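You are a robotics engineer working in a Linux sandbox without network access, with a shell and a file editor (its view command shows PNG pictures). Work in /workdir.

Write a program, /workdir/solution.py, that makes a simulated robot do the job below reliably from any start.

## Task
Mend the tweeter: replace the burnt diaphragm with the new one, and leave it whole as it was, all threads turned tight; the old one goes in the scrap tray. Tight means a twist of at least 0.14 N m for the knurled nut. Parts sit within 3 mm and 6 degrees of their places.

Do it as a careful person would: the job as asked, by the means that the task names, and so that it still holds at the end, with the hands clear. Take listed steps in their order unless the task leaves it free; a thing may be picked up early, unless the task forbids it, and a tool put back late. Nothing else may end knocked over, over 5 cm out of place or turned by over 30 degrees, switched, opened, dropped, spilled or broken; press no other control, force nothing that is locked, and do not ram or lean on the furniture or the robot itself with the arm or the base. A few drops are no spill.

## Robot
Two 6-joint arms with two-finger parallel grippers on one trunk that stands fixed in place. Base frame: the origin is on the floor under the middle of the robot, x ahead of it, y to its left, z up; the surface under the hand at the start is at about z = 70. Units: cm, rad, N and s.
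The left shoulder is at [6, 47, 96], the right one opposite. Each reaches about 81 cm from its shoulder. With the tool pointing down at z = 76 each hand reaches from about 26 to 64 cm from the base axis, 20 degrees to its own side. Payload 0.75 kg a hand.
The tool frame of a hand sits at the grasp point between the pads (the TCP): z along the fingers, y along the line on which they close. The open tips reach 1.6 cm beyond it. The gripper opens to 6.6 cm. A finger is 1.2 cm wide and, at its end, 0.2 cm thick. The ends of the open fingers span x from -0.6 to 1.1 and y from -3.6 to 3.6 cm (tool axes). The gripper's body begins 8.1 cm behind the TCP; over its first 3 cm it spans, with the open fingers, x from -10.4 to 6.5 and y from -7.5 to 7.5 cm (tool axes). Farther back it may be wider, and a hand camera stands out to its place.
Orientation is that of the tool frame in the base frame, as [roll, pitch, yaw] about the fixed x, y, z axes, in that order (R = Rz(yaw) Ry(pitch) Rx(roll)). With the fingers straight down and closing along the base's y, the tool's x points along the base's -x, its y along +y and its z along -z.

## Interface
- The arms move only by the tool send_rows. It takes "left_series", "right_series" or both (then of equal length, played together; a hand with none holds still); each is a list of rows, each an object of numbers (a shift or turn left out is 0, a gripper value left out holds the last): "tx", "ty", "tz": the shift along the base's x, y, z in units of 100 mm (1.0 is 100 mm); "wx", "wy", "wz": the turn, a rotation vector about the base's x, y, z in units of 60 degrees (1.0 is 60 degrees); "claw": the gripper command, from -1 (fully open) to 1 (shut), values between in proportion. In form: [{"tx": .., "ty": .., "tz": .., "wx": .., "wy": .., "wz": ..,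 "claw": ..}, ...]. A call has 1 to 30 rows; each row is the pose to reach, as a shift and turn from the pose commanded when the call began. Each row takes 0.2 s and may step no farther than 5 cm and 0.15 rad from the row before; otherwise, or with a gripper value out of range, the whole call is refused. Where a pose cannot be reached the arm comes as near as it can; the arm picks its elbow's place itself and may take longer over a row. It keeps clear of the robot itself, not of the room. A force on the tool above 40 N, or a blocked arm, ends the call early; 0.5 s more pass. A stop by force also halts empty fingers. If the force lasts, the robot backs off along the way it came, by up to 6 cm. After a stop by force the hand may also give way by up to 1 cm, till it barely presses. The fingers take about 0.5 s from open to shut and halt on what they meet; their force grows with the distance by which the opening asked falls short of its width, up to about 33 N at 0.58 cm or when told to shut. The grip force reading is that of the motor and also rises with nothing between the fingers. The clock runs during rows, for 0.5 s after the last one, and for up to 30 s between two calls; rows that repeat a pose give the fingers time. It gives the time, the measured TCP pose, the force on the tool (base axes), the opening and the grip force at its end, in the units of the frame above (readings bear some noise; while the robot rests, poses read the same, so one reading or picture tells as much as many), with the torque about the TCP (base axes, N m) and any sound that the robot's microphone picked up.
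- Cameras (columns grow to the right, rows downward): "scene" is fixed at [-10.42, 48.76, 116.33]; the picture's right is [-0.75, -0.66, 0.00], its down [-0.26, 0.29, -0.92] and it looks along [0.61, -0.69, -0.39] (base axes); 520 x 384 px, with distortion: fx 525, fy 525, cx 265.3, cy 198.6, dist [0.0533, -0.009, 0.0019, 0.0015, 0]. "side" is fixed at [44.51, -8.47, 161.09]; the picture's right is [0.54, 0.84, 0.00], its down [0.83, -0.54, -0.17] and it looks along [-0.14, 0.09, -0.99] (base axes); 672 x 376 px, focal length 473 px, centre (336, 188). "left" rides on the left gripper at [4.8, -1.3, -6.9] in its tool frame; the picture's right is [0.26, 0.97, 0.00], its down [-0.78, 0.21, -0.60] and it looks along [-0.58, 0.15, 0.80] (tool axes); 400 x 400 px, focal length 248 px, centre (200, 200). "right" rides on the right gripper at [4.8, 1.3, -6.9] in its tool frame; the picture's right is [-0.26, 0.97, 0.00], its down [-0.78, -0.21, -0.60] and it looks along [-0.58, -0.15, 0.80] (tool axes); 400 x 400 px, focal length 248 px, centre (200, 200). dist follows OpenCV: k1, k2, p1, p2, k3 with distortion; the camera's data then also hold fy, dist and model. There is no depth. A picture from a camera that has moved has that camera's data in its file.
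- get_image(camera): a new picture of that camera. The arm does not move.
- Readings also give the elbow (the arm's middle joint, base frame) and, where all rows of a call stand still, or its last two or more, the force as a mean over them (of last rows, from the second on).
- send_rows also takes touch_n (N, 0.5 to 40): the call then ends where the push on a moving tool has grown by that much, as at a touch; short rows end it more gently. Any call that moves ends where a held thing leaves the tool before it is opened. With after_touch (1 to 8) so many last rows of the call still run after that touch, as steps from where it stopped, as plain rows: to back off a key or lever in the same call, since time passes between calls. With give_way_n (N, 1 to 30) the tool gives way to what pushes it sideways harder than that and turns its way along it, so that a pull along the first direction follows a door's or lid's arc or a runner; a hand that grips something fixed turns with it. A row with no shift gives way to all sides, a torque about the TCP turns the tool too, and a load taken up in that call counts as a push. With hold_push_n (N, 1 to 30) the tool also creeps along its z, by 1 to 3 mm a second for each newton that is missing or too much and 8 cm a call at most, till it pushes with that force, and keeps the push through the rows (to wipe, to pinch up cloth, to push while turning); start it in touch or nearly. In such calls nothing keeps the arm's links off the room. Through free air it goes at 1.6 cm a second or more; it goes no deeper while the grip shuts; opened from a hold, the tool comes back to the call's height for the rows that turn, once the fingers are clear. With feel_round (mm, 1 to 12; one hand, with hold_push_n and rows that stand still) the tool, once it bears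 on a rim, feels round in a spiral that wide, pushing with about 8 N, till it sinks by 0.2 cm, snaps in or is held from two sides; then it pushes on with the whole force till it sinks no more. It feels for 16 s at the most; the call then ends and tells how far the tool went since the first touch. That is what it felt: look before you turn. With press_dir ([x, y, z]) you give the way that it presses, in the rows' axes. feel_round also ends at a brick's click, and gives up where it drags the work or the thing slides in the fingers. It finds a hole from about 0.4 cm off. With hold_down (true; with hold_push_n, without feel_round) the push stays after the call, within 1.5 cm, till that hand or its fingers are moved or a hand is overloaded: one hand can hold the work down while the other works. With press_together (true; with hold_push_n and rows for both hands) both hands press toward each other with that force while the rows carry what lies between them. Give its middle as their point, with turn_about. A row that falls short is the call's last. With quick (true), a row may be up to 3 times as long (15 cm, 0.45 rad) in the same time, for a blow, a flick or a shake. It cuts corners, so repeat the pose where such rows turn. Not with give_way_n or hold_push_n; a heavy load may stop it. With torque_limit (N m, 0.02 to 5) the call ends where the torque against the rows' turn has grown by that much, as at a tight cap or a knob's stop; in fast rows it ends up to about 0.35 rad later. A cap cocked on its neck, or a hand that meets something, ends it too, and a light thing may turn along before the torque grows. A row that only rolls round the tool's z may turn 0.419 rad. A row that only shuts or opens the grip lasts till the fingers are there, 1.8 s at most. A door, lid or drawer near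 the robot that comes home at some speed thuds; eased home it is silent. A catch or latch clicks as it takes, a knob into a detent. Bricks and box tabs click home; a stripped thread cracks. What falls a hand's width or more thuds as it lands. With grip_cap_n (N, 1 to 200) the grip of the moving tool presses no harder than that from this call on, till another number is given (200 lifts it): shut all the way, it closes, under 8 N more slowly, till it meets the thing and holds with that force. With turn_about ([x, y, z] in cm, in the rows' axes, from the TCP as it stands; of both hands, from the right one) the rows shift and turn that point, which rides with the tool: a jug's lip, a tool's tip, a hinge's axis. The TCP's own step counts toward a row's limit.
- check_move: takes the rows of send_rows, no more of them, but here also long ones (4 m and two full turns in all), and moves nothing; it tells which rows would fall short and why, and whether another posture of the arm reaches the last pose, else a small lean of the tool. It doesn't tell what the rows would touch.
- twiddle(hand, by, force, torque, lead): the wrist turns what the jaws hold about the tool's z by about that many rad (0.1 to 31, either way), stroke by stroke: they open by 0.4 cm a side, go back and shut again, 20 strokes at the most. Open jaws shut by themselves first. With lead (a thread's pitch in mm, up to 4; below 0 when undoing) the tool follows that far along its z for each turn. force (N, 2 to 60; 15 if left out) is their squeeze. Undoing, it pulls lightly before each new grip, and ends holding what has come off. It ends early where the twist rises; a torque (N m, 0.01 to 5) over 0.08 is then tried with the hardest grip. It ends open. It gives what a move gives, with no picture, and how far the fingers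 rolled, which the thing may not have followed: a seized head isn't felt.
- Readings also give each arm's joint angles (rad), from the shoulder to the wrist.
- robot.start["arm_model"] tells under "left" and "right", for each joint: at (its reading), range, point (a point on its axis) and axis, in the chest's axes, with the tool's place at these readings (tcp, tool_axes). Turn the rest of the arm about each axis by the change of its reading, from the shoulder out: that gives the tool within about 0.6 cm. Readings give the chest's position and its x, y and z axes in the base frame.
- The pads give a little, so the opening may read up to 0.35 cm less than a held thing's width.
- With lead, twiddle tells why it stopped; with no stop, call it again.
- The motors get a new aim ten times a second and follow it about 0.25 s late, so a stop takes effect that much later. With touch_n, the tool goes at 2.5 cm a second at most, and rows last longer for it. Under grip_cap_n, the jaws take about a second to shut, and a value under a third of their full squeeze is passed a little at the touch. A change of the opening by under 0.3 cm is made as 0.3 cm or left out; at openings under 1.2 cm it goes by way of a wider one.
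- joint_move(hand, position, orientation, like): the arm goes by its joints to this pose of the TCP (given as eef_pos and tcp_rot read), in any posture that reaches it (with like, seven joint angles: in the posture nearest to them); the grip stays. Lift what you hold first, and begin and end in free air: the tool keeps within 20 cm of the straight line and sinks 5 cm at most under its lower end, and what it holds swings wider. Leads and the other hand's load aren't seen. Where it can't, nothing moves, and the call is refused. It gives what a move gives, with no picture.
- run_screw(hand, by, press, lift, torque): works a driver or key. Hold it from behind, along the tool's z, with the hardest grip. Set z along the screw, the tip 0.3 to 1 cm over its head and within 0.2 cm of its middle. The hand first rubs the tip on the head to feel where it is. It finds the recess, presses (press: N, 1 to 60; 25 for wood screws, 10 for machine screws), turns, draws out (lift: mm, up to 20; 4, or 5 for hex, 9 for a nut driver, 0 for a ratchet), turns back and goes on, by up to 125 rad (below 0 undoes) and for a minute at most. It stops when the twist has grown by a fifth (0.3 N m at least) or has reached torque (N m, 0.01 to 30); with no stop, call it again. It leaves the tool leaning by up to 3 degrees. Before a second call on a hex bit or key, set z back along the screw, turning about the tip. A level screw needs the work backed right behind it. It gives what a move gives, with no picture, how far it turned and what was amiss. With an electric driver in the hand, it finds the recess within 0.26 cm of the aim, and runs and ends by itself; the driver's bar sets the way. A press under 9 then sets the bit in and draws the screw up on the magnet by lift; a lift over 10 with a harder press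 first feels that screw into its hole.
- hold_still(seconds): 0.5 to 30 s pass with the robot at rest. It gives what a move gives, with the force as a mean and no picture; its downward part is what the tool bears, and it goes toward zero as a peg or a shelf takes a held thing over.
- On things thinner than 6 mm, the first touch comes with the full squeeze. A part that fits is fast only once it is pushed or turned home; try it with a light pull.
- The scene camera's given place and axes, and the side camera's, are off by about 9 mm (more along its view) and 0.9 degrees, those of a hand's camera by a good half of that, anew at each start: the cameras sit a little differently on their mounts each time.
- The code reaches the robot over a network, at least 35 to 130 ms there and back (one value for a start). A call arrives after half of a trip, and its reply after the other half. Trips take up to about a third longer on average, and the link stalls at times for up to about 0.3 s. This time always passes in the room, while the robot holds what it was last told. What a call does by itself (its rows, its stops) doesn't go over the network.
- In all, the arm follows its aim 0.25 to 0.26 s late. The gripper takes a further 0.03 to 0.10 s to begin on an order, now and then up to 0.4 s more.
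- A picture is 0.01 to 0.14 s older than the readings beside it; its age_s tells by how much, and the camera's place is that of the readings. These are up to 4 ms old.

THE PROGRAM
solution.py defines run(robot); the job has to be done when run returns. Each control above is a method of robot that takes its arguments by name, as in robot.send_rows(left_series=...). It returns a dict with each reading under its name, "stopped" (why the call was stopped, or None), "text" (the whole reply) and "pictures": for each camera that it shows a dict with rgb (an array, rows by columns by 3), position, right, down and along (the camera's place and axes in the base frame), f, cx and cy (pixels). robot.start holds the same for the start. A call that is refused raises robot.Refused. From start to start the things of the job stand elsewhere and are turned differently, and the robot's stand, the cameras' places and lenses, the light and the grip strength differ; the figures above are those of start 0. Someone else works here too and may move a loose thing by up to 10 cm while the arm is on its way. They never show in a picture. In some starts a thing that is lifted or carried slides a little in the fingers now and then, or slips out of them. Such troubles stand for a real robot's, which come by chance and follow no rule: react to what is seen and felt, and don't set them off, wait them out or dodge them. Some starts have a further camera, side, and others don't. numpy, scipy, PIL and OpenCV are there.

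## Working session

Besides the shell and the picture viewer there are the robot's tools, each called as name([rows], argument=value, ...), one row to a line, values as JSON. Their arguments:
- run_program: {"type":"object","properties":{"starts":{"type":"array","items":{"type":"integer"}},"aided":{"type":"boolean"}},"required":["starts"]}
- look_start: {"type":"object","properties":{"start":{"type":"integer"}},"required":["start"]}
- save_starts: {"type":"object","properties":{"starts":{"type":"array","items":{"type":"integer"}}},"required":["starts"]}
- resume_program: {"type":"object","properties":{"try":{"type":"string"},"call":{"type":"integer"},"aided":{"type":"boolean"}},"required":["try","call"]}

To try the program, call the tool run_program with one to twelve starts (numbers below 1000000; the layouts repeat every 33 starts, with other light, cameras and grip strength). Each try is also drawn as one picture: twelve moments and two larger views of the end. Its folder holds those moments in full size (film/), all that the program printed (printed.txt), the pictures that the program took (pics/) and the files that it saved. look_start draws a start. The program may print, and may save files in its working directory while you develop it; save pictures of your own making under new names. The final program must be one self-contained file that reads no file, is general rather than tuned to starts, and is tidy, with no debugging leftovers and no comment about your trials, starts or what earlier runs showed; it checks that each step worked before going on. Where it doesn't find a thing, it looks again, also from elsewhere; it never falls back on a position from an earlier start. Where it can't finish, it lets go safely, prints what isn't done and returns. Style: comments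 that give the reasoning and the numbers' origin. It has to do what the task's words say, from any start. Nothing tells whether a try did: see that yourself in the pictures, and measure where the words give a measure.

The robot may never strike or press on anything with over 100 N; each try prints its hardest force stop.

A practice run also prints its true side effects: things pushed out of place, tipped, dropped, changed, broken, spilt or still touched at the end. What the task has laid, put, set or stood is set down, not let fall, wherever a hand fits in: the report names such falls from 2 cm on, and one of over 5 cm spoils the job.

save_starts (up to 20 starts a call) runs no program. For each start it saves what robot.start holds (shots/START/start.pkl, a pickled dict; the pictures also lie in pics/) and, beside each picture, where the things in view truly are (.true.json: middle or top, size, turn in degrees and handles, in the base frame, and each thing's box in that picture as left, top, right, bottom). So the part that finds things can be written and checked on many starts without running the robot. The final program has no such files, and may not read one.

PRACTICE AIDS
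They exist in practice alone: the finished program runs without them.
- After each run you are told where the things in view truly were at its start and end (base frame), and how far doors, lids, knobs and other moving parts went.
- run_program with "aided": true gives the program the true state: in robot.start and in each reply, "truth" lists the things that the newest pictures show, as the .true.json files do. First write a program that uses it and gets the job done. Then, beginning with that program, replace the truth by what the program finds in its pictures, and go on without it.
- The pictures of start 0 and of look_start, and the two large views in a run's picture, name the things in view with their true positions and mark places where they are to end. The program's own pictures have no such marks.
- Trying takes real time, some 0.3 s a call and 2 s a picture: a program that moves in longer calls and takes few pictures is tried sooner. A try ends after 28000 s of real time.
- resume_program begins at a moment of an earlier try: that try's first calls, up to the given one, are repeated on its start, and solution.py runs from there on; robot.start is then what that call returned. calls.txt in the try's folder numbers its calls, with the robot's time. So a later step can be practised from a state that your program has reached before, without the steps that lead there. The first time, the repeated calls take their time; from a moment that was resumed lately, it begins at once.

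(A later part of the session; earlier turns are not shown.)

run_program(starts=[4,0,2], aided=true)

```text
start 4: the program ran to its end; ended at 283 s after 178 calls; force stops 0; side effects: none; picture: runs/011_start4/film.png
truly, at the start (base frame, cm): new diaphragm middle [38.2, -20.3, 72.0], turned -13.0 degrees; black back cover middle [38.5, -2.0, 76.0], turned -90.0 degrees; knurled nut middle [38.5, 1.0, 77.5], turned -90.0 degrees; knurled nut middle [38.5, -5.0, 77.5], turned -90.0 degrees; burnt diaphragm middle [38.5, -2.0, 75.2], turned -90.0 degrees; scrap top [39.5, 13.0, 71.6], turned -90.0 degrees; scrap tray middle [39.5, 13.0, 72.6], turned -90.0 degrees; tweeter leaflet middle [56.0, -2.0, 84.5], turned -90.0 degrees; driver magnet middle [38.5, -2.0, 74.6], turned -90.0 degrees; service board middle [46.0, -2.0, 71.0], turned -90.0 degrees; small yellow t-shirt middle [36.2, -42.1, 72.6], its own corners (two of the hem, then the upper outer ends) [[38.0, -42.9, 70.1], [34.6, -37.1, 70.1], [32.4, -33.4, 70.5], [42.8, -49.4, 70.1]], the middle of its top edge [36.1, -30.6, 70.1], 24% lying open
truly, at the end (base frame, cm): new diaphragm middle [38.2, -20.3, 72.0], turned -13.0 degrees; black back cover middle [38.6, -2.0, 76.0], turned -90.0 degrees; knurled nut middle [38.6, 1.0, 77.5], turned -70.0 degrees; knurled nut middle [38.6, -5.0, 77.5], turned -90.0 degrees; burnt diaphragm middle [38.6, -2.0, 75.2], turned -90.0 degrees; scrap top [39.5, 13.0, 71.6], turned -90.0 degrees; driver magnet middle [38.6, -2.0, 74.6], turned -90.0 degrees; scrap tray middle [39.5, 13.0, 72.6], turned -90.0 degrees; service board middle [46.0, -2.0, 71.0], turned -90.0 degrees; tweeter leaflet middle [56.0, -2.0, 84.5], turned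 -90.0 degrees; small yellow t-shirt middle [36.2, -42.1, 72.6], its own corners (two of the hem, then the upper outer ends) [[38.0, -42.9, 70.1], [34.6, -37.1, 70.1], [32.4, -33.4, 70.5], [42.8, -49.4, 70.1]], the middle of its top edge [36.1, -30.6, 70.1], 24% lying open
.06, 0.0, 0.0] lag[-148 -139  386  122 -341 2175] nut [0.1 3.  5.6] y20 t0
   #162 t=267.4 roll -1.366 tool [-3.09  3.98  9.4 ] w0.0 g24.9 F[-8.0, -14.1, -1.0] M[0.19, -0.15, 0.06] lag[-147 -137  384  119 -343 2176] nut [0.1 3.  5.6] y20 t0
   #163 t=268.4 roll -1.339 tool [-3.09  3.96  9.37] w0.0 g24.8 F[-1.4, -2.4, 2.7] M[-0.1, 0.01, 0.0] lag[-147 -159  427  118 -375 2179] nut [0.1 3.  5.6] y20 t0
   #164 t=269.4 roll -1.309 tool [-3.12  3.98  9.42] w0.0 g25.2 F[-7.7, -14.9, -0.2] M[0.19, -0.11, 0.04] lag[-146 -157  425  115 -374 2179] nut [0.1 3.  5.6] y20 t0
   #165 t=270.4 roll -1.288 tool [-3.09  3.98  9.3 ] w0.0 g24.8 F[2.1, 4.6, 1.9] M[-0.19, 0.11, 0.02] lag[-145 -163  432  113 -376 2188] nut [0.1 3.  5.6] y20 t0
   #166 t=271.3 roll -1.257 tool [-3.1   3.98  9.33] w0.0 g25.0 F[-7.5, -14.3, 0.1] M[0.19, -0.05, 0.0] lag[-143 -181  470  108 -404 2187] nut [0.1 3.  5.6] y20 t0
   #167 t=272.3 roll -1.234 tool [-3.1   3.99  9.38] w0.0 g24.0 F[-7.6, -14.1, 1.4] M[0.13, -0.12, 0.01] lag[-142 -190  489  105 -418 2194] nut [0.1 3.  5.6] y20 t0
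   #168 t=273.2 roll -1.205 tool [-3.12  4.    9.25] w0.0 g25.0 F[-0.3, -1.8, 0.6] M[-0.05, -0.03, 0.01] lag[-141 -195  494  101 -419 2195] nut [0.1 3.  5.6] y20 t0
   #169 t=274.2 roll -1.178 tool [-3.08  4.08  9.55] w0.0 g25.0 F[-8.2, -14.3, 1.2] M[0.16, -0.04, 0.01] lag[-141 -203  520  102 -436 2198] nut [0.1 3.  5.6] y20 t0
   #170 t=275.3 roll -1.147 tool [-3.02  4.15 10.16] w0.0 g24.7 F[-8.1, -13.9, 2.5] M[0.14, -0.03, 0.02] lag[-139 -202  541   96 -454 2197] nut [0.1 3.  5.6] y20 t0
   #171 t=276.3 roll -1.118 tool [-3.08  3.98  9.53] w0.0 g24.2 F[-3.2, -6.9, 1.4] M[0.09, -0.03, 0.01] lag[-138 -204  522   95 -441 2198] nut [0.1 3.  5.6] y20 t0
   #172 t=277.2 roll -1.090 tool [-2.75  4.71 12.3 ] w0.0 g25.0 F[-11.1, -21.4, 5.2] M[0.23, -0.04, 0.0] lag[-138 -190  592   92 -482 2200] nut [0.1 3.  5.6] y20 t0
   #173 t=278.2 roll -1.061 tool [-2.72  4.67 12.17] w0.0 g24.4 F[-3.9, -6.7, 6.1] M[-0.19, 0.04, -0.01] lag[-135 -207  621   87 -499 2201] nut [0.1 3.  5.6] y20 t0
   #174 t=279.1 roll -1.034 tool [-2.8   4.47 11.78] w0.0 g24.5 F[-4.2, -8.3, 5.3] M[-0.16, 0.02, -0.02] lag[-134 -201  595   85 -489 2204] nut [0.1 3.  5.6] y20 t0
   #175 t=281.1 roll -3.057 tool [-3.66  3.4   6.98] w0.0 g25.1 F[6.1, 11.9, -3.2] M[-0.2, 0.05, 0.0] lag[-132   62  -84   75   94 2022] nut [0.1 3.  5.6] y20 t0
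   #178 t=282.8 pic 25 r magnet 1.00/66 innov mm [-0.8 -0.8 -0.3] deg [-0.   0.1  0.3]
=== checkpoint 2 at call 178 t=282.8

start 0: the program ran to its end; ended at 321 s after 204 calls; force stops 0; side effects: none; picture: runs/011_start0/film.png
truly, at the start (base frame, cm): new diaphragm middle [43.6, -17.2, 72.0], turned 96.0 degrees; black back cover middle [43.5, -2.0, 76.0], turned -90.0 degrees; knurled nut middle [43.5, 1.0, 77.5], turned -90.0 degrees; knurled nut middle [43.5, -5.0, 77.5], turned -90.0 degrees; burnt diaphragm middle [43.5, -2.0, 75.2], turned -90.0 degrees; scrap top [44.5, 13.0, 71.6], turned -90.0 degrees; scrap tray middle [44.5, 13.0, 72.6], turned -90.0 degrees; driver magnet middle [43.5, -2.0, 74.6], turned -90.0 degrees; small yellow t-shirt middle [41.2, -42.1, 72.6], its own corners (two of the hem, then the upper outer ends) [[43.0, -42.9, 70.1], [39.6, -37.1, 70.1], [37.4, -33.4, 70.5], [47.8, -49.4, 70.1]], the middle of its top edge [41.1, -30.6, 70.1], 24% lying open; tweeter leaflet middle [61.0, -2.0, 84.5], turned -90.0 degrees; service board middle [51.0, -2.0, 71.0], turned -90.0 degrees; paint brush middle [66.0, -38.0, 70.8], turned 5.0 degrees
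truly, at the end (base frame, cm): new diaphragm middle [45.2, -18.4, 72.0], turned 97.0 degrees; black back cover middle [44.8, -3.2, 76.0], turned -89.0 degrees; knurled nut middle [44.8, -0.2, 77.5], turned -143.0 degrees; knurled nut middle [44.9, -6.2, 77.5], turned -89.0 degrees; burnt diaphragm middle [44.8, -3.2, 75.2], turned -89.0 degrees; scrap top [45.4, 11.8, 71.6], turned -89.0 degrees; driver magnet middle [44.8, -3.2, 74.6], turned -89.0 degrees; scrap tray middle [45.4, 11.8, 72.6], turned -89.0 degrees; service board middle [52.3, -3.1, 71.0], turned -89.0 degrees; tweeter leaflet middle [62.2, -2.8, 84.5], turned -89.0 degrees; small yellow t-shirt middle [41.2, -42.1, 72.6], its own corners (two of the hem, then the upper outer ends) [[43.0, -42.9, 70.1], [39.6, -37.1, 70.1], [37.4, -33.4, 70.5], [47.8, -49.4, 70.1]], the middle of its top edge [41.1, -30.6, 70.1], 24% lying open
l [-0.    3.64 10.29] w0.0 g25.9 F[-3.9, 4.9, 3.8] M[0.08, 0.12, 0.04] lag[  -55   -88   255   -23  -238 -1733] nut [0.05 3.   5.6 ] y-54 t0
   #189 t=303.6 roll -0.889 tool [-0.03  3.68  9.99] w0.0 g25.5 F[-11.2, 14.3, 3.2] M[-0.16, -0.08, 0.02] lag[  -56   -76   221   -20  -215 -1729] nut [0.05 3.   5.6 ] y-54 t0
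   #190 t=304.6 roll -0.867 tool [-0.11  3.58 10.02] w0.0 g25.8 F[-11.7, 15.3, 4.0] M[-0.16, -0.11, 0.01] lag[  -59   -80   231   -19  -221 -1737] nut [0.05 3.   5.6 ] y-54 t0
   #191 t=305.9 roll -0.831 tool [ 0.1   3.38 11.03] w0.0 g25.5 F[-6.0, 6.9, 5.5] M[0.15, 0.11, -0.01] lag[  -60   -79   262   -13  -238 -1731] nut [0.05 3.   5.6 ] y-54 t0
   #192 t=306.9 roll -0.810 tool [ 0.06  3.44 10.95] w0.0 g26.6 F[-10.6, 14.2, 5.7] M[-0.07, -0.05, 0.01] lag[  -60   -73   246   -12  -231 -1740] nut [0.05 3.   5.6 ] y-54 t0
   #193 t=308.0 roll -0.774 tool [ 0.06  3.44 10.94] w0.0 g26.0 F[-7.2, 8.7, 5.6] M[0.1, 0.13, -0.01] lag[  -60   -77   255   -12  -236 -1734] nut [0.05 3.   5.6 ] y-54 t0
   #194 t=309.2 roll -0.751 tool [ 0.09  3.45 10.94] w0.0 g25.9 F[-8.1, 11.1, 5.2] M[0.06, 0.0, 0.02] lag[  -62   -74   248    -6  -232 -1741] nut [0.05 3.   5.6 ] y-54 t0
   #195 t=310.3 roll -0.714 tool [ 0.09  3.45 10.94] w0.0 g25.5 F[-5.8, 7.1, 5.7] M[0.17, 0.11, 0.03] lag[  -62   -78   256    -6  -237 -1734] nut [0.05 3.   5.6 ] y-54 t0
   #196 t=311.4 roll -0.694 tool [-0.14  3.74  9.63] w0.0 g25.3 F[-0.7, 2.0, 4.2] M[0.17, 0.17, -0.01] lag[  -64   -86   228     0  -222 -1744] nut [0.05 3.   5.6 ] y-54 t0
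   #197 t=312.4 roll -0.657 tool [-0.12  3.67  9.73] w0.0 g25.2 F[-10.8, 14.1, 3.4] M[-0.16, -0.1, 0.04] lag[  -65   -81   222     0  -215 -1737] nut [0.05 3.   5.6 ] y-54 t0
   #198 t=313.4 roll -0.631 tool [-0.15  3.7   9.7 ] w0.0 g26.1 F[-12.5, 13.2, 3.4] M[-0.11, -0.1, 0.04] lag[  -64   -80   219     0  -215 -1741] nut [0.05 3.   5.6 ] y-54 t0
   #199 t=314.5 roll -0.600 tool [-0.21  3.75  9.4 ] w0.0 g26.1 F[-5.3, 6.8, 3.1] M[0.04, -0.05, -0.02] lag[  -67   -83   215     6  -213 -1740] nut [0.05 3.   5.6 ] y-54 t0
   #200 t=315.6 roll -0.575 tool [-0.07  3.54 10.27] w0.0 g26.3 F[-4.6, 5.0, 5.1] M[0.1, 0.1, 0.0] lag[  -67   -85   248     6  -232 -1745] nut [0.05 3.   5.6 ] y-54 t0
   #201 t=317.5 roll -2.250 tool [-0.87  4.32  5.84] w0.0 g25.8 F[10.5, -13.2, -3.3] M[0.2, 0.09, 0.0] lag[  -39     4   -80   -84    21 -1676] nut [0.05 3.   5.6 ] y-54 t0
   #204 t=320.4 pic 29 l magnet not seen [(0.33, 12), (0.33, 12)]
=== checkpoint 2 at call 204 t=320.4

start 2: the program ran to its end; ended at 269 s after 165 calls; force stops 0; side effects: none; picture: runs/011_start2/film.png
truly, at the start (base frame, cm): new diaphragm middle [39.2, -7.3, 72.0], turned -97.0 degrees; black back cover middle [43.5, 8.0, 76.0], turned -90.0 degrees; knurled nut middle [43.5, 11.0, 77.5], turned -90.0 degrees; knurled nut middle [43.5, 5.0, 77.5], turned -90.0 degrees; burnt diaphragm middle [43.5, 8.0, 75.2], turned -90.0 degrees; scrap top [44.5, 23.0, 71.6], turned -90.0 degrees; scrap tray middle [44.5, 23.0, 72.6], turned -90.0 degrees; driver magnet middle [43.5, 8.0, 74.6], turned -90.0 degrees; tweeter leaflet middle [61.0, 8.0, 84.5], turned -90.0 degrees; service board middle [51.0, 8.0, 71.0], turned -90.0 degrees; small yellow t-shirt middle [41.2, -32.1,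 72.6], its own corners (two of the hem, then the upper outer ends) [[43.0, -32.9, 70.1], [39.6, -27.0, 70.1], [37.4, -23.4, 70.5], [47.8, -39.4, 70.1]], the middle of its top edge [41.1, -20.6, 70.1], 24% lying open
truly, at the end (base frame, cm): new diaphragm middle [40.8, -8.6, 72.0], turned -96.0 degrees; black back cover middle [44.7, 6.8, 76.0], turned -89.0 degrees; knurled nut middle [44.7, 9.8, 77.5], turned -124.0 degrees; knurled nut middle [44.8, 3.8, 77.5], turned -89.0 degrees; burnt diaphragm middle [44.7, 6.8, 75.2], turned -89.0 degrees; scrap top [45.2, 21.8, 71.6], turned -88.0 degrees; scrap tray middle [45.2, 21.8, 72.6], turned -88.0 degrees; driver magnet middle [44.7, 6.8, 74.6], turned -89.0 degrees; service board middle [52.2, 7.0, 71.0], turned -88.0 degrees; tweeter leaflet middle [62.1, 7.3, 84.5], turned -88.0 degrees; small yellow t-shirt middle [41.2, -32.1, 72.6], its own corners (two of the hem, then the upper outer ends) [[43.0, -32.9, 70.1], [39.6, -27.0, 70.1], [37.4, -23.4, 70.5], [47.8, -39.4, 70.1]], the middle of its top edge [41.1, -20.6, 70.1], 24% lying open; washing up bowl middle [89.0, 14.0, 77.5], turned -90.0 degrees
 4.28 6.96] w0.0 g24.8 F[5.0, -5.1, -4.1] M[0.03, 0.03, 0.02] lag[  -2  -27   25   94  -70 -206] nut [0.05 3.   5.6 ] y-35 t0
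   #149 t=252.7 roll 0.602 tool [0.58 4.34 7.01] w0.0 g25.1 F[8.0, -8.6, -2.5] M[0.09, 0.16, 0.04] lag[  -2  -24   21   96  -67 -208] nut [0.05 3.   5.6 ] y-35 t0
   #150 t=253.7 roll 0.628 tool [0.63 4.34 7.  ] w0.0 g25.3 F[7.9, -7.6, -2.6] M[0.11, 0.11, 0.06] lag[  -3  -22   16  100  -60 -212] nut [0.05 3.   5.6 ] y-35 t0
   #151 t=254.7 roll 0.662 tool [0.59 4.31 7.02] w0.0 g25.2 F[6.1, -5.7, -2.6] M[0.12, 0.05, 0.05] lag[  -3  -21   15   98  -59 -208] nut [0.05 3.   5.6 ] y-35 t0
   #152 t=255.7 roll 0.691 tool [0.65 4.32 7.02] w0.0 g25.2 F[7.3, -9.0, -1.8] M[0.15, 0.12, 0.05] lag[  -3  -21   16  101  -59 -209] nut [0.05 3.   5.6 ] y-35 t0
   #153 t=256.7 roll 0.716 tool [0.65 4.31 7.01] w0.0 g25.8 F[7.4, -6.9, -2.4] M[0.11, 0.15, 0.06] lag[  -4  -21   14  103  -57 -214] nut [0.05 3.   5.6 ] y-35 t0
   #154 t=257.7 roll 0.752 tool [0.56 4.32 6.97] w0.0 g25.5 F[8.3, -9.3, -2.8] M[0.15, 0.09, -0.01] lag[  -4  -20   11  101  -56 -208] nut [0.05 3.   5.6 ] y-35 t0
   #155 t=258.7 roll 0.777 tool [0.6  4.3  6.95] w0.0 g24.9 F[5.7, -3.9, -2.4] M[-0.08, 0.0, 0.03] lag[  -4  -14   -1  102  -38 -213] nut [0.05 3.   5.6 ] y-35 t0
   #156 t=259.7 roll 0.804 tool [0.59 4.35 7.  ] w0.0 g25.6 F[8.4, -8.3, -3.2] M[0.1, 0.15, 0.09] lag[  -4  -11   -4  103  -38 -216] nut [0.05 3.   5.6 ] y-35 t0
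   #157 t=260.7 roll 0.835 tool [0.66 4.35 7.01] w0.0 g25.4 F[8.2, -7.6, -2.9] M[0.09, 0.16, 0.07] lag[  -4  -11   -5  104  -34 -215] nut [0.05 3.   5.6 ] y-35 t0
   #158 t=261.8 roll 0.869 tool [0.61 4.28 7.05] w0.0 g25.5 F[8.1, -7.2, -2.3] M[0.13, 0.1, 0.03] lag[  -4  -10   -6  101  -34 -211] nut [0.05 3.   5.6 ] y-35 t0
   #159 t=262.8 roll 0.898 tool [0.58 4.38 6.97] w0.0 g25.5 F[8.5, -8.1, -2.7] M[0.12, 0.11, 0.1] lag[  -4   -7  -14  103  -27 -212] nut [0.05 3.   5.6 ] y-35 t0
   #160 t=263.8 roll 0.924 tool [0.62 4.35 7.07] w0.0 g25.5 F[6.2, -5.9, -2.6] M[0.02, 0.05, 0.03] lag[  -4    0  -23  105  -14 -216] nut [0.05 3.   5.6 ] y-35 t0
   #161 t=264.8 roll 0.961 tool [0.57 4.3  7.08] w0.0 g24.9 F[4.5, -4.6, -2.4] M[0.08, -0.04, 0.04] lag[  -4    1  -25  101  -13 -209] nut [0.05 3.   5.6 ] y-35 t0
   #162 t=266.0 roll 0.758 tool [0.47 4.41 7.37] w0.0 g25.1 F[-2.8, 4.0, -2.8] M[-0.13, -0.14, -0.08] lag[  -4    0  -14  101  -39 -202] nut [0.05 3.   5.6 ] y-35 t0
   #165 t=268.6 pic 25 l magnet not seen [(0.7, 10)]
=== checkpoint 2 at call 165 t=268.6
```

```bash
cd /workdir; awk '/checkpoint 1/{f=1} f' runs/011_start4/printed.txt | cut -c1-250 | head -75
```

```text
=== checkpoint 1 at call 64 t=116.8
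#64 t=116.8 PLAN left nut on the studs: right grasp yaw 60 lean 0 -> [0.   3.   5.63] y-0.0 t0.0 on the studs
   #66 t=117.8 pic 17 left nut (aside) 0.96/52 [-0.48 -9.46  0.01] y0.1 t0.5 d[-0.03 -0.01 -0.01]  true [-0.46 -9.39  0.  ] y-38 t0
   #68 t=119.2 pic 18 left nut (aside) 0.90/52 [-0.5  -9.46  0.  ] y0.1 t0.5 d[-0.02 -0.   -0.  ]  true [-0.46 -9.39  0.  ] y-38 t0
   #69 t=120.5 shut tool [-0.47 -9.44  2.13] w2.08 g33.1 F[-1.3, -1.5, -0.6] M[0.1, -0.17, 0.0] lag[  0 -24  -6   0  -1   5]
   #70 t=122.0 push to [-0.47 -9.44  3.33] tool [-0.45 -9.44  3.28] w2.08 g33.4 F[5.6, 5.2, -4.7] M[0.13, -0.17, 0.0] lag[  1 -47   0  -1   4   3]
   #71 t=122.0 pic 19 left nut (in the hand) 0.91/35 [-0.46 -9.48  1.19] y0.1 t0.9 d[ 0.01 -0.01  0.04]  true [-0.46 -9.39  1.2 ] y-38 t0
   #73 t=126.3 pic 20 r magnet 1.00/29 innov mm [0.1 0.  0.1] deg [ 0.  -0.1 -0. ]
   #73 t=126.3 pic 20 left nut (in the hand) 0.97/35 [0.03 3.03 7.6 ] y-0.1 t0.2 d[-0.  0. -0.]  true [0.05 3.   7.6 ] y-39 t1
   #74 t=127.3 settle True calls 1 miss mm [-0.3  0.  -1. ] deg [-0.1 -0.2  0.1]
   #75 t=127.3 pic 21 r magnet 1.00/27 innov mm [-0.1  0.1  0. ] deg [ 0. -0. -0.]
   #75 t=127.3 pic 21 left nut (in the hand) 0.97/35 [0.12 3.16 7.45] y-0.1 t0.3 d[ 0.  0. -0.]  true [0.15 3.1  7.5 ] y-39 t1
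   #76 t=127.3 pic 22 r magnet 1.00/27 innov mm [-0.1  0.1  0. ] deg [ 0. -0. -0.]
   #76 t=127.3 pic 22 left nut (in the hand) 0.97/35 [0.12 3.16 7.45] y-0.1 t0.3 d[-0.  0. -0.]  true [0.15 3.1  7.5 ] y-39 t1
   #77 t=129.5 sink 1.05 tool [0.02 3.06 8.77] w2.08 g33.1 F[2.2, 1.9, 2.5] M[-0.2, 0.1, -0.02] lag[ 0 -4 -6  1  3 -1]
   #78 t=129.5 pic 23 r magnet 1.00/29 innov mm [0.4 0.1 0.1] deg [ 0. -0. -0.]
   #78 t=129.5 pic 23 left nut (in the hand) 0.89/35 [0.06 3.04 6.68] y-0.1 t0.6 d[-0.   -0.01  0.01]  true [0.05 3.   6.7 ] y-38 t0
   #79 t=131.1 push to [-0.01  3.02  7.92] tool [0.06 3.07 8.13] w2.08 g32.7 F[6.4, 8.8, 6.0] M[-0.29, 0.25, 0.0] lag[  1 -32   9  -3 -15   1]
   #80 t=131.1 pic 24 r magnet 1.00/28 innov mm [-0.4  0.1 -0. ] deg [-0.  0.  0.]
   #80 t=131.1 pic 24 left nut (in the hand) 0.89/35 [0.03 3.06 6.04] y0.0 t0.5 d[-0.   -0.01  0.  ]  true [0.  3.  6.1] y-38 t0
   #81 t=133.5 roll 2.837 tool [0.   3.02 8.04] w2.11 g8.6 F[2.2, 4.3, 1.4] M[-0.27, 0.06, 0.02] lag[  0 -28  -1   0  -5  13] nut [0. 3. 6.] y150 t0
   #83 t=138.2 roll -2.840 tool [0.01 3.09 8.13] w3.32 g0.0 F[-3.4, -4.7, -0.9] M[0.16, -0.06, -0.04] lag[  0 -30  -5  -1  -1 -10] nut [0. 3. 6.] y150 t0
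   #84 t=143.0 roll 2.833 tool [0.   3.06 8.16] w2.11 g7.7 F[2.7, 3.6, -0.6] M[-0.21, 0.1, 0.01] lag[  0 -30  -4  -1  -4  17] nut [0. 3. 6.] y-170 t0
   #85 t=146.8 roll -2.841 tool [0.05 3.13 8.23] w3.32 g0.1 F[0.0, 0.3, -0.9] M[0.04, -0.04, 0.02] lag[  0 -29  -3   0  -2  -9] nut [0. 3. 6.] y-170 t0
   #86 t=151.5 roll 2.842 tool [0.03 3.16 8.18] w2.11 g8.3 F[4.9, 7.2, 2.6] M[-0.21, 0.11, 0.04] lag[ -1 -30  -3   1   0   8] nut [0.  3.  5.9] y-134 t0
   #87 t=155.5 roll -2.845 tool [0.05 3.13 8.3 ] w3.32 g0.0 F[-3.4, -6.4, 0.0] M[0.16, -0.08, -0.02] lag[ -1 -29  -2   1  -4  -5] nut [0.  3.  5.9] y-134 t0
   #90 t=158.3 settle True calls 3 miss mm [ 0.  -0.3  1.4] deg [ 0.   0.1 -0.2]
   #92 t=164.1 roll 2.839 tool [-0.01  3.05  7.85] w2.11 g8.4 F[6.3, 8.2, 0.8] M[-0.22, 0.13, 0.0] lag[ -1 -32  -6   1   2  11] nut [0.  3.  5.8] y-99 t0
   #93 t=167.8 roll -2.843 tool [-0.04  3.03  7.91] w3.32 g0.0 F[-1.7, -2.6, -1.2] M[0.04, -0.09, 0.0] lag[  0 -32  -4  -1  -2  -7] nut [0.  3.  5.8] y-100 t0
   #94 t=172.4 roll 2.833 tool [-0.03  3.04  7.88] w2.14 g8.6 F[4.3, 4.6, 0.2] M[-0.05, -0.14, 0.02] lag[  0 -31  -6  -1   1  17] nut [0.  3.  5.7] y-65 t0
   #95 t=176.7 roll -2.852 tool [-0.04  3.05  8.04] w3.35 g0.0 F[2.6, 3.1, 0.1] M[-0.15, 0.02, 0.01] lag[  0 -30  -3  -2  -5   2] nut [0.  3.  5.7] y-65 t0
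   #96 t=181.3 roll 2.834 tool [-0.02  3.04  8.  ] w2.11 g8.4 F[0.3, -1.4, -0.3] M[-0.12, -0.02, 0.05] lag[  0 -30  -5  -1  -2  16] nut [0.  3.  5.7] y-31 t0
   #97 t=185.0 roll -2.840 tool [0.03 3.05 8.03] w3.32 g0.1 F[2.6, 3.2, -0.9] M[-0.05, 0.05, -0.01] lag[  0 -28  -7   3   1 -10] nut [0.  3.  5.7] y-32 t0
   #98 t=189.6 roll 2.835 tool [-0.02  3.13  8.1 ] w2.11 g7.4 F[1.0, 0.1, -0.1] M[-0.15, 0.12, 0.05] lag[ -1 -30  -2  -1  -3  15] nut [0.  3.  5.6] y10 t0
   #99 t=193.4 roll -2.842 tool [0.04 3.12 8.06] w3.32 g0.1 F[2.5, 3.0, -1.0] M[-0.04, 0.0, -0.04] lag[ -1 -29  -4   2   0  -8] nut [0.  3.  5.6] y10 t0
   #100 t=194.4 settle True calls 1 miss mm [-0.2 -0.5 -1.1] deg [-0.3  0.2 -0.2]
   #102 t=201.2 STOPPED stopped in row 17 (right hand): the held thing left the tool; the commanded pose is now the measured one
   #102 t=201.2 roll 2.845 tool [0.38 3.82 8.64] w0.03 g1.1 F[0.1, -0.7, -2.5] M[-0.06, 0.03, -0.02] lag[ -2 -22   4  -2  22   5] nut [-0.1  2.7  6.3] y-37 t5
   #103 t=204.9 roll -2.827 tool [-0.4   4.36  8.79] w3.29 g0.0 F[3.1, 11.7, 5.4] M[-0.32, 0.11, -0.04] lag[-23 -28  21  12   4 -23] nut [0.  3.  5.6] y-38 t0
   #114 t=216.8 settle True calls 11 miss mm [-0.5  0.7  0.4] deg [-0.3 -0.2  0.2]
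   #116 t=222.0 STOPPED stopped in row 11 (right hand): the held thing left the tool; the commanded pose is now the measured one
   #116 t=222.0 roll 0.265 tool [-0.83  3.1   8.56] w0.0 g20.3 F[2.3, 1.8, 4.2] M[0.16, -0.08, -0.05] lag[ -12  -84  154  -30 -149 2585] nut [0.  3.3 5.7] y-43 t8
   #117 t=224.5 roll -2.539 tool [-0.95  2.74  7.33] w3.41 g0.1 F[7.1, 12.5, -1.6] M[-0.28, 0.09, -0.03] lag[ -37  -15  -25   48   21 2539] nut [-0.1  3.   5.6] y110 t0
   #133 t=237.5 settle False calls 16 miss mm [13.   5.1  5.8] deg [  4.    6.  -34.2]
   #135 t=240.9 STOPPED stopped in row 4 (right hand): the held thing left the tool; the commanded pose is now the measured one
   #135 t=240.9 roll -2.132 tool [-3.08  3.73  8.61] w0.0 g24.9 F[-0.4, -0.9, -0.7] M[0.07, 0.0, -0.01] lag[-152   -4   96  146  -94 2132] nut [0.1 3.  5.6] y20 t0
   #136 t=241.9 roll -2.110 tool [-3.11  3.68  8.69] w0.0 g24.4 F[-5.3, -10.1, -0.8] M[0.16, -0.05, 0.05] lag[-152   -4   98  145 -100 2140] nut [0.1 3.  5.6] y20 t0
   #137 t=242.8 roll -2.077 tool [-3.02  3.84  9.14] w0.0 g24.9 F[-6.9, -11.7, 0.4] M[0.22, -0.05, 0.05] lag[-153   -2  111  146 -110 2137] nut [0.1 3.  5.6] y20 t0
   #138 t=243.8 roll -2.054 tool [-3.01  3.85  9.18] w0.0 g24.3 F[-3.1, -7.9, 1.2] M[0.16, -0.12, 0.05] lag[-153   -4  115  146 -114 2144] nut [0.1 3.  5.6] y20 t0
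   #139 t=244.7 roll -2.018 tool [-2.97  3.72  9.29] w0.0 g24.8 F[-6.2, -13.0, 0.3] M[0.24, -0.02, 0.02] lag[-153   -4  120  150 -124 2138] nut [0.1 3.  5.6] y20 t0
   #140 t=245.7 roll -1.996 tool [-2.95  3.8   9.37] w0.0 g25.0 F[-7.4, -13.3, 0.2] M[0.18, -0.12, 0.1] lag[-153   -6  126  151 -128 2146] nut [0.1 3.  5.6] y20 t0
   #141 t=246.7 roll -1.963 tool [-3.04  3.81  9.42] w0.0 g24.9 F[-5.6, -10.3, 1.1] M[0.02, -0.05, 0.05] lag[-153  -10  137  145 -140 2143] nut [0.1 3.  5.6] y20 t0
   #142 t=247.6 roll -1.935 tool [-2.93  3.83  9.27] w0.0 g24.8 F[-4.1, -7.2, 0.7] M[0.13, 0.0, 0.01] lag[-153  -23  155  148 -151 2145] nut [0.1 3.  5.6] y20 t0
   #143 t=248.6 roll -1.909 tool [-3.01  3.84  9.33] w0.0 g24.9 F[-6.4, -13.4, -0.1] M[0.17, -0.14, 0.03] lag[-153  -26  164  145 -162 2149] nut [0.1 3.  5.6] y20 t0
   #144 t=249.5 roll -1.878 tool [-2.97  3.85  9.37] w0.0 g25.1 F[-1.1, -1.7, 0.3] M[-0.07, 0.01, 0.04] lag[-153  -35  183  146 -178 2148] nut [0.1 3.  5.6] y20 t0
   #145 t=250.5 roll -1.848 tool [-3.01  3.86  9.35] w0.0 g24.4 F[-5.3, -10.1, -0.1] M[0.14, -0.11, 0.06] lag[-153  -34  180  145 -176 2148] nut [0.1 3.  5.6] y20 t0
   #146 t=251.4 roll -1.821 tool [-2.96  3.84  9.39] w0.0 g24.5 F[-6.8, -13.8, -0.1] M[0.17, -0.09, 0.04] lag[-153  -40  193  147 -189 2151] nut [0.1 3.  5.6] y20 t0
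   #147 t=252.4 roll -1.791 tool [-3.    3.86  9.37] w0.0 g24.4 F[-2.9, -3.9, 0.9] M[-0.05, -0.02, 0.0] lag[-153  -50  211  144 -204 2151] nut [0.1 3.  5.6] y20 t0
   #148 t=253.3 roll -1.762 tool [-2.98  3.87  9.38] w0.0 g25.0 F[-7.3, -14.1, 0.8] M[0.21, -0.05, 0.02] lag[-153  -53  217  144 -208 2152] nut [0.1 3.  5.6] y20 t0
   #149 t=254.3 roll -1.734 tool [-3.02  3.9   9.35] w0.0 g24.6 F[-7.4, -13.1, 0.7] M[0.16, -0.11, 0.04] lag[-153  -58  227  142 -217 2154] nut [0.1 3.  5.6] y20 t0
   #150 t=255.5 roll -1.703 tool [-2.96  3.96  9.26] w0.0 g24.7 F[2.0, 2.8, 1.3] M[-0.12, 0.03, 0.0] lag[-153  -76  259  142 -239 2153] nut [0.1 3.  5.6] y20 t0
   #151 t=256.5 roll -1.682 tool [-3.03  3.9   9.16] w0.0 g24.6 F[-4.5, -8.8, -0.5] M[0.18, -0.15, 0.04] lag[-153  -77  258  140 -241 2162] nut [0.1 3.  5.6] y20 t0
   #152 t=257.4 roll -1.652 tool [-3.08  3.95  9.37] w0.0 g24.7 F[-8.4, -13.8, 0.2] M[0.17, -0.14, 0.05] lag[-152  -77  265  136 -249 2162] nut [0.1 3.  5.6] y20 t0
   #153 t=258.4 roll -1.620 tool [-3.08  3.87  9.39] w0.0 g24.6 F[-6.9, -13.9, 0.6] M[0.23, -0.05, 0.04] lag[-152  -79  269  138 -256 2160] nut [0.1 3.  5.6] y20 t0
   #154 t=259.4 roll -1.590 tool [-3.09  3.94  9.38] w0.0 g24.6 F[-5.5, -10.8, 0.6] M[0.14, -0.16, 0.02] lag[-152  -84  279  135 -261 2160] nut [0.1 3.  5.6] y20 t0
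   #155 t=260.3 roll -1.564 tool [-3.12  3.89  9.39] w0.0 g25.1 F[-3.9, -6.6, 0.2] M[-0.04, 0.01, 0.03] lag[-151  -94  299  132 -281 2164] nut [0.1 3.  5.6] y20 t0
   #156 t=261.4 roll -1.535 tool [-3.07  3.89  9.4 ] w0.0 g24.9 F[-7.0, -13.7, 0.2] M[0.22, -0.05, -0.01] lag[-150  -97  304  132 -284 2165] nut [0.1 3.  5.6] y20 t0
   #157 t=262.3 roll -1.513 tool [-3.06  3.93  9.35] w0.0 g25.1 F[-8.2, -15.4, 0.8] M[0.19, -0.13, 0.03] lag[-150 -103  315  130 -290 2173] nut [0.1 3.  5.6] y20 t0
   #158 t=263.5 roll -1.485 tool [-3.12  3.93  9.38] w0.0 g24.7 F[-2.8, -6.7, 1.2] M[-0.11, 0.0, 0.04] lag[-150 -121  351  127 -320 2175] nut [0.1 3.  5.6] y20 t0
   #159 t=264.4 roll -1.453 tool [-3.11  3.94  9.44] w0.0 g24.4 F[-8.1, -14.3, 0.4] M[0.16, -0.13, 0.06] lag[-148 -121  354  124 -322 2173] nut [0.1 3.  5.6] y20 t0
   #160 t=265.4 roll -1.422 tool [-3.08  3.93  9.35] w0.0 g25.2 F[-7.2, -13.3, 0.4] M[0.19, -0.07, 0.06] lag[-148 -132  371  124 -334 2172] nut [0.1 3.  5.6] y20 t0
   #161 t=266.4 roll -1.395 tool [-3.07  4.04  9.35] w0.0 g25.0 F[-1.9, -2.2, 0.9] M[-0.06, 0.0, 0.0] lag[-148 -139  386  122 -341 2175] nut [0.1 3.  5.6] y20 t0
   #162 t=267.4 roll -1.366 tool [-3.09  3.98  9.4 ] w0.0 g24.9 F[-8.0, -14.1, -1.0] M[0.19, -0.15, 0.06] lag[-147 -137  384  119 -343 2176] nut [0.1 3.  5.6] y20 t0
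   #163 t=268.4 roll -1.339 tool [-3.09  3.96  9.37] w0.0 g24.8 F[-1.4, -2.4, 2.7] M[-0.1, 0.01, 0.0] lag[-147 -159  427  118 -375 2179] nut [0.1 3.  5.6] y20 t0
   #164 t=269.4 roll -1.309 tool [-3.12  3.98  9.42] w0.0 g25.2 F[-7.7, -14.9, -0.2] M[0.19, -0.11, 0.04] lag[-146 -157  425  115 -374 2179] nut [0.1 3.  5.6] y20 t0
```

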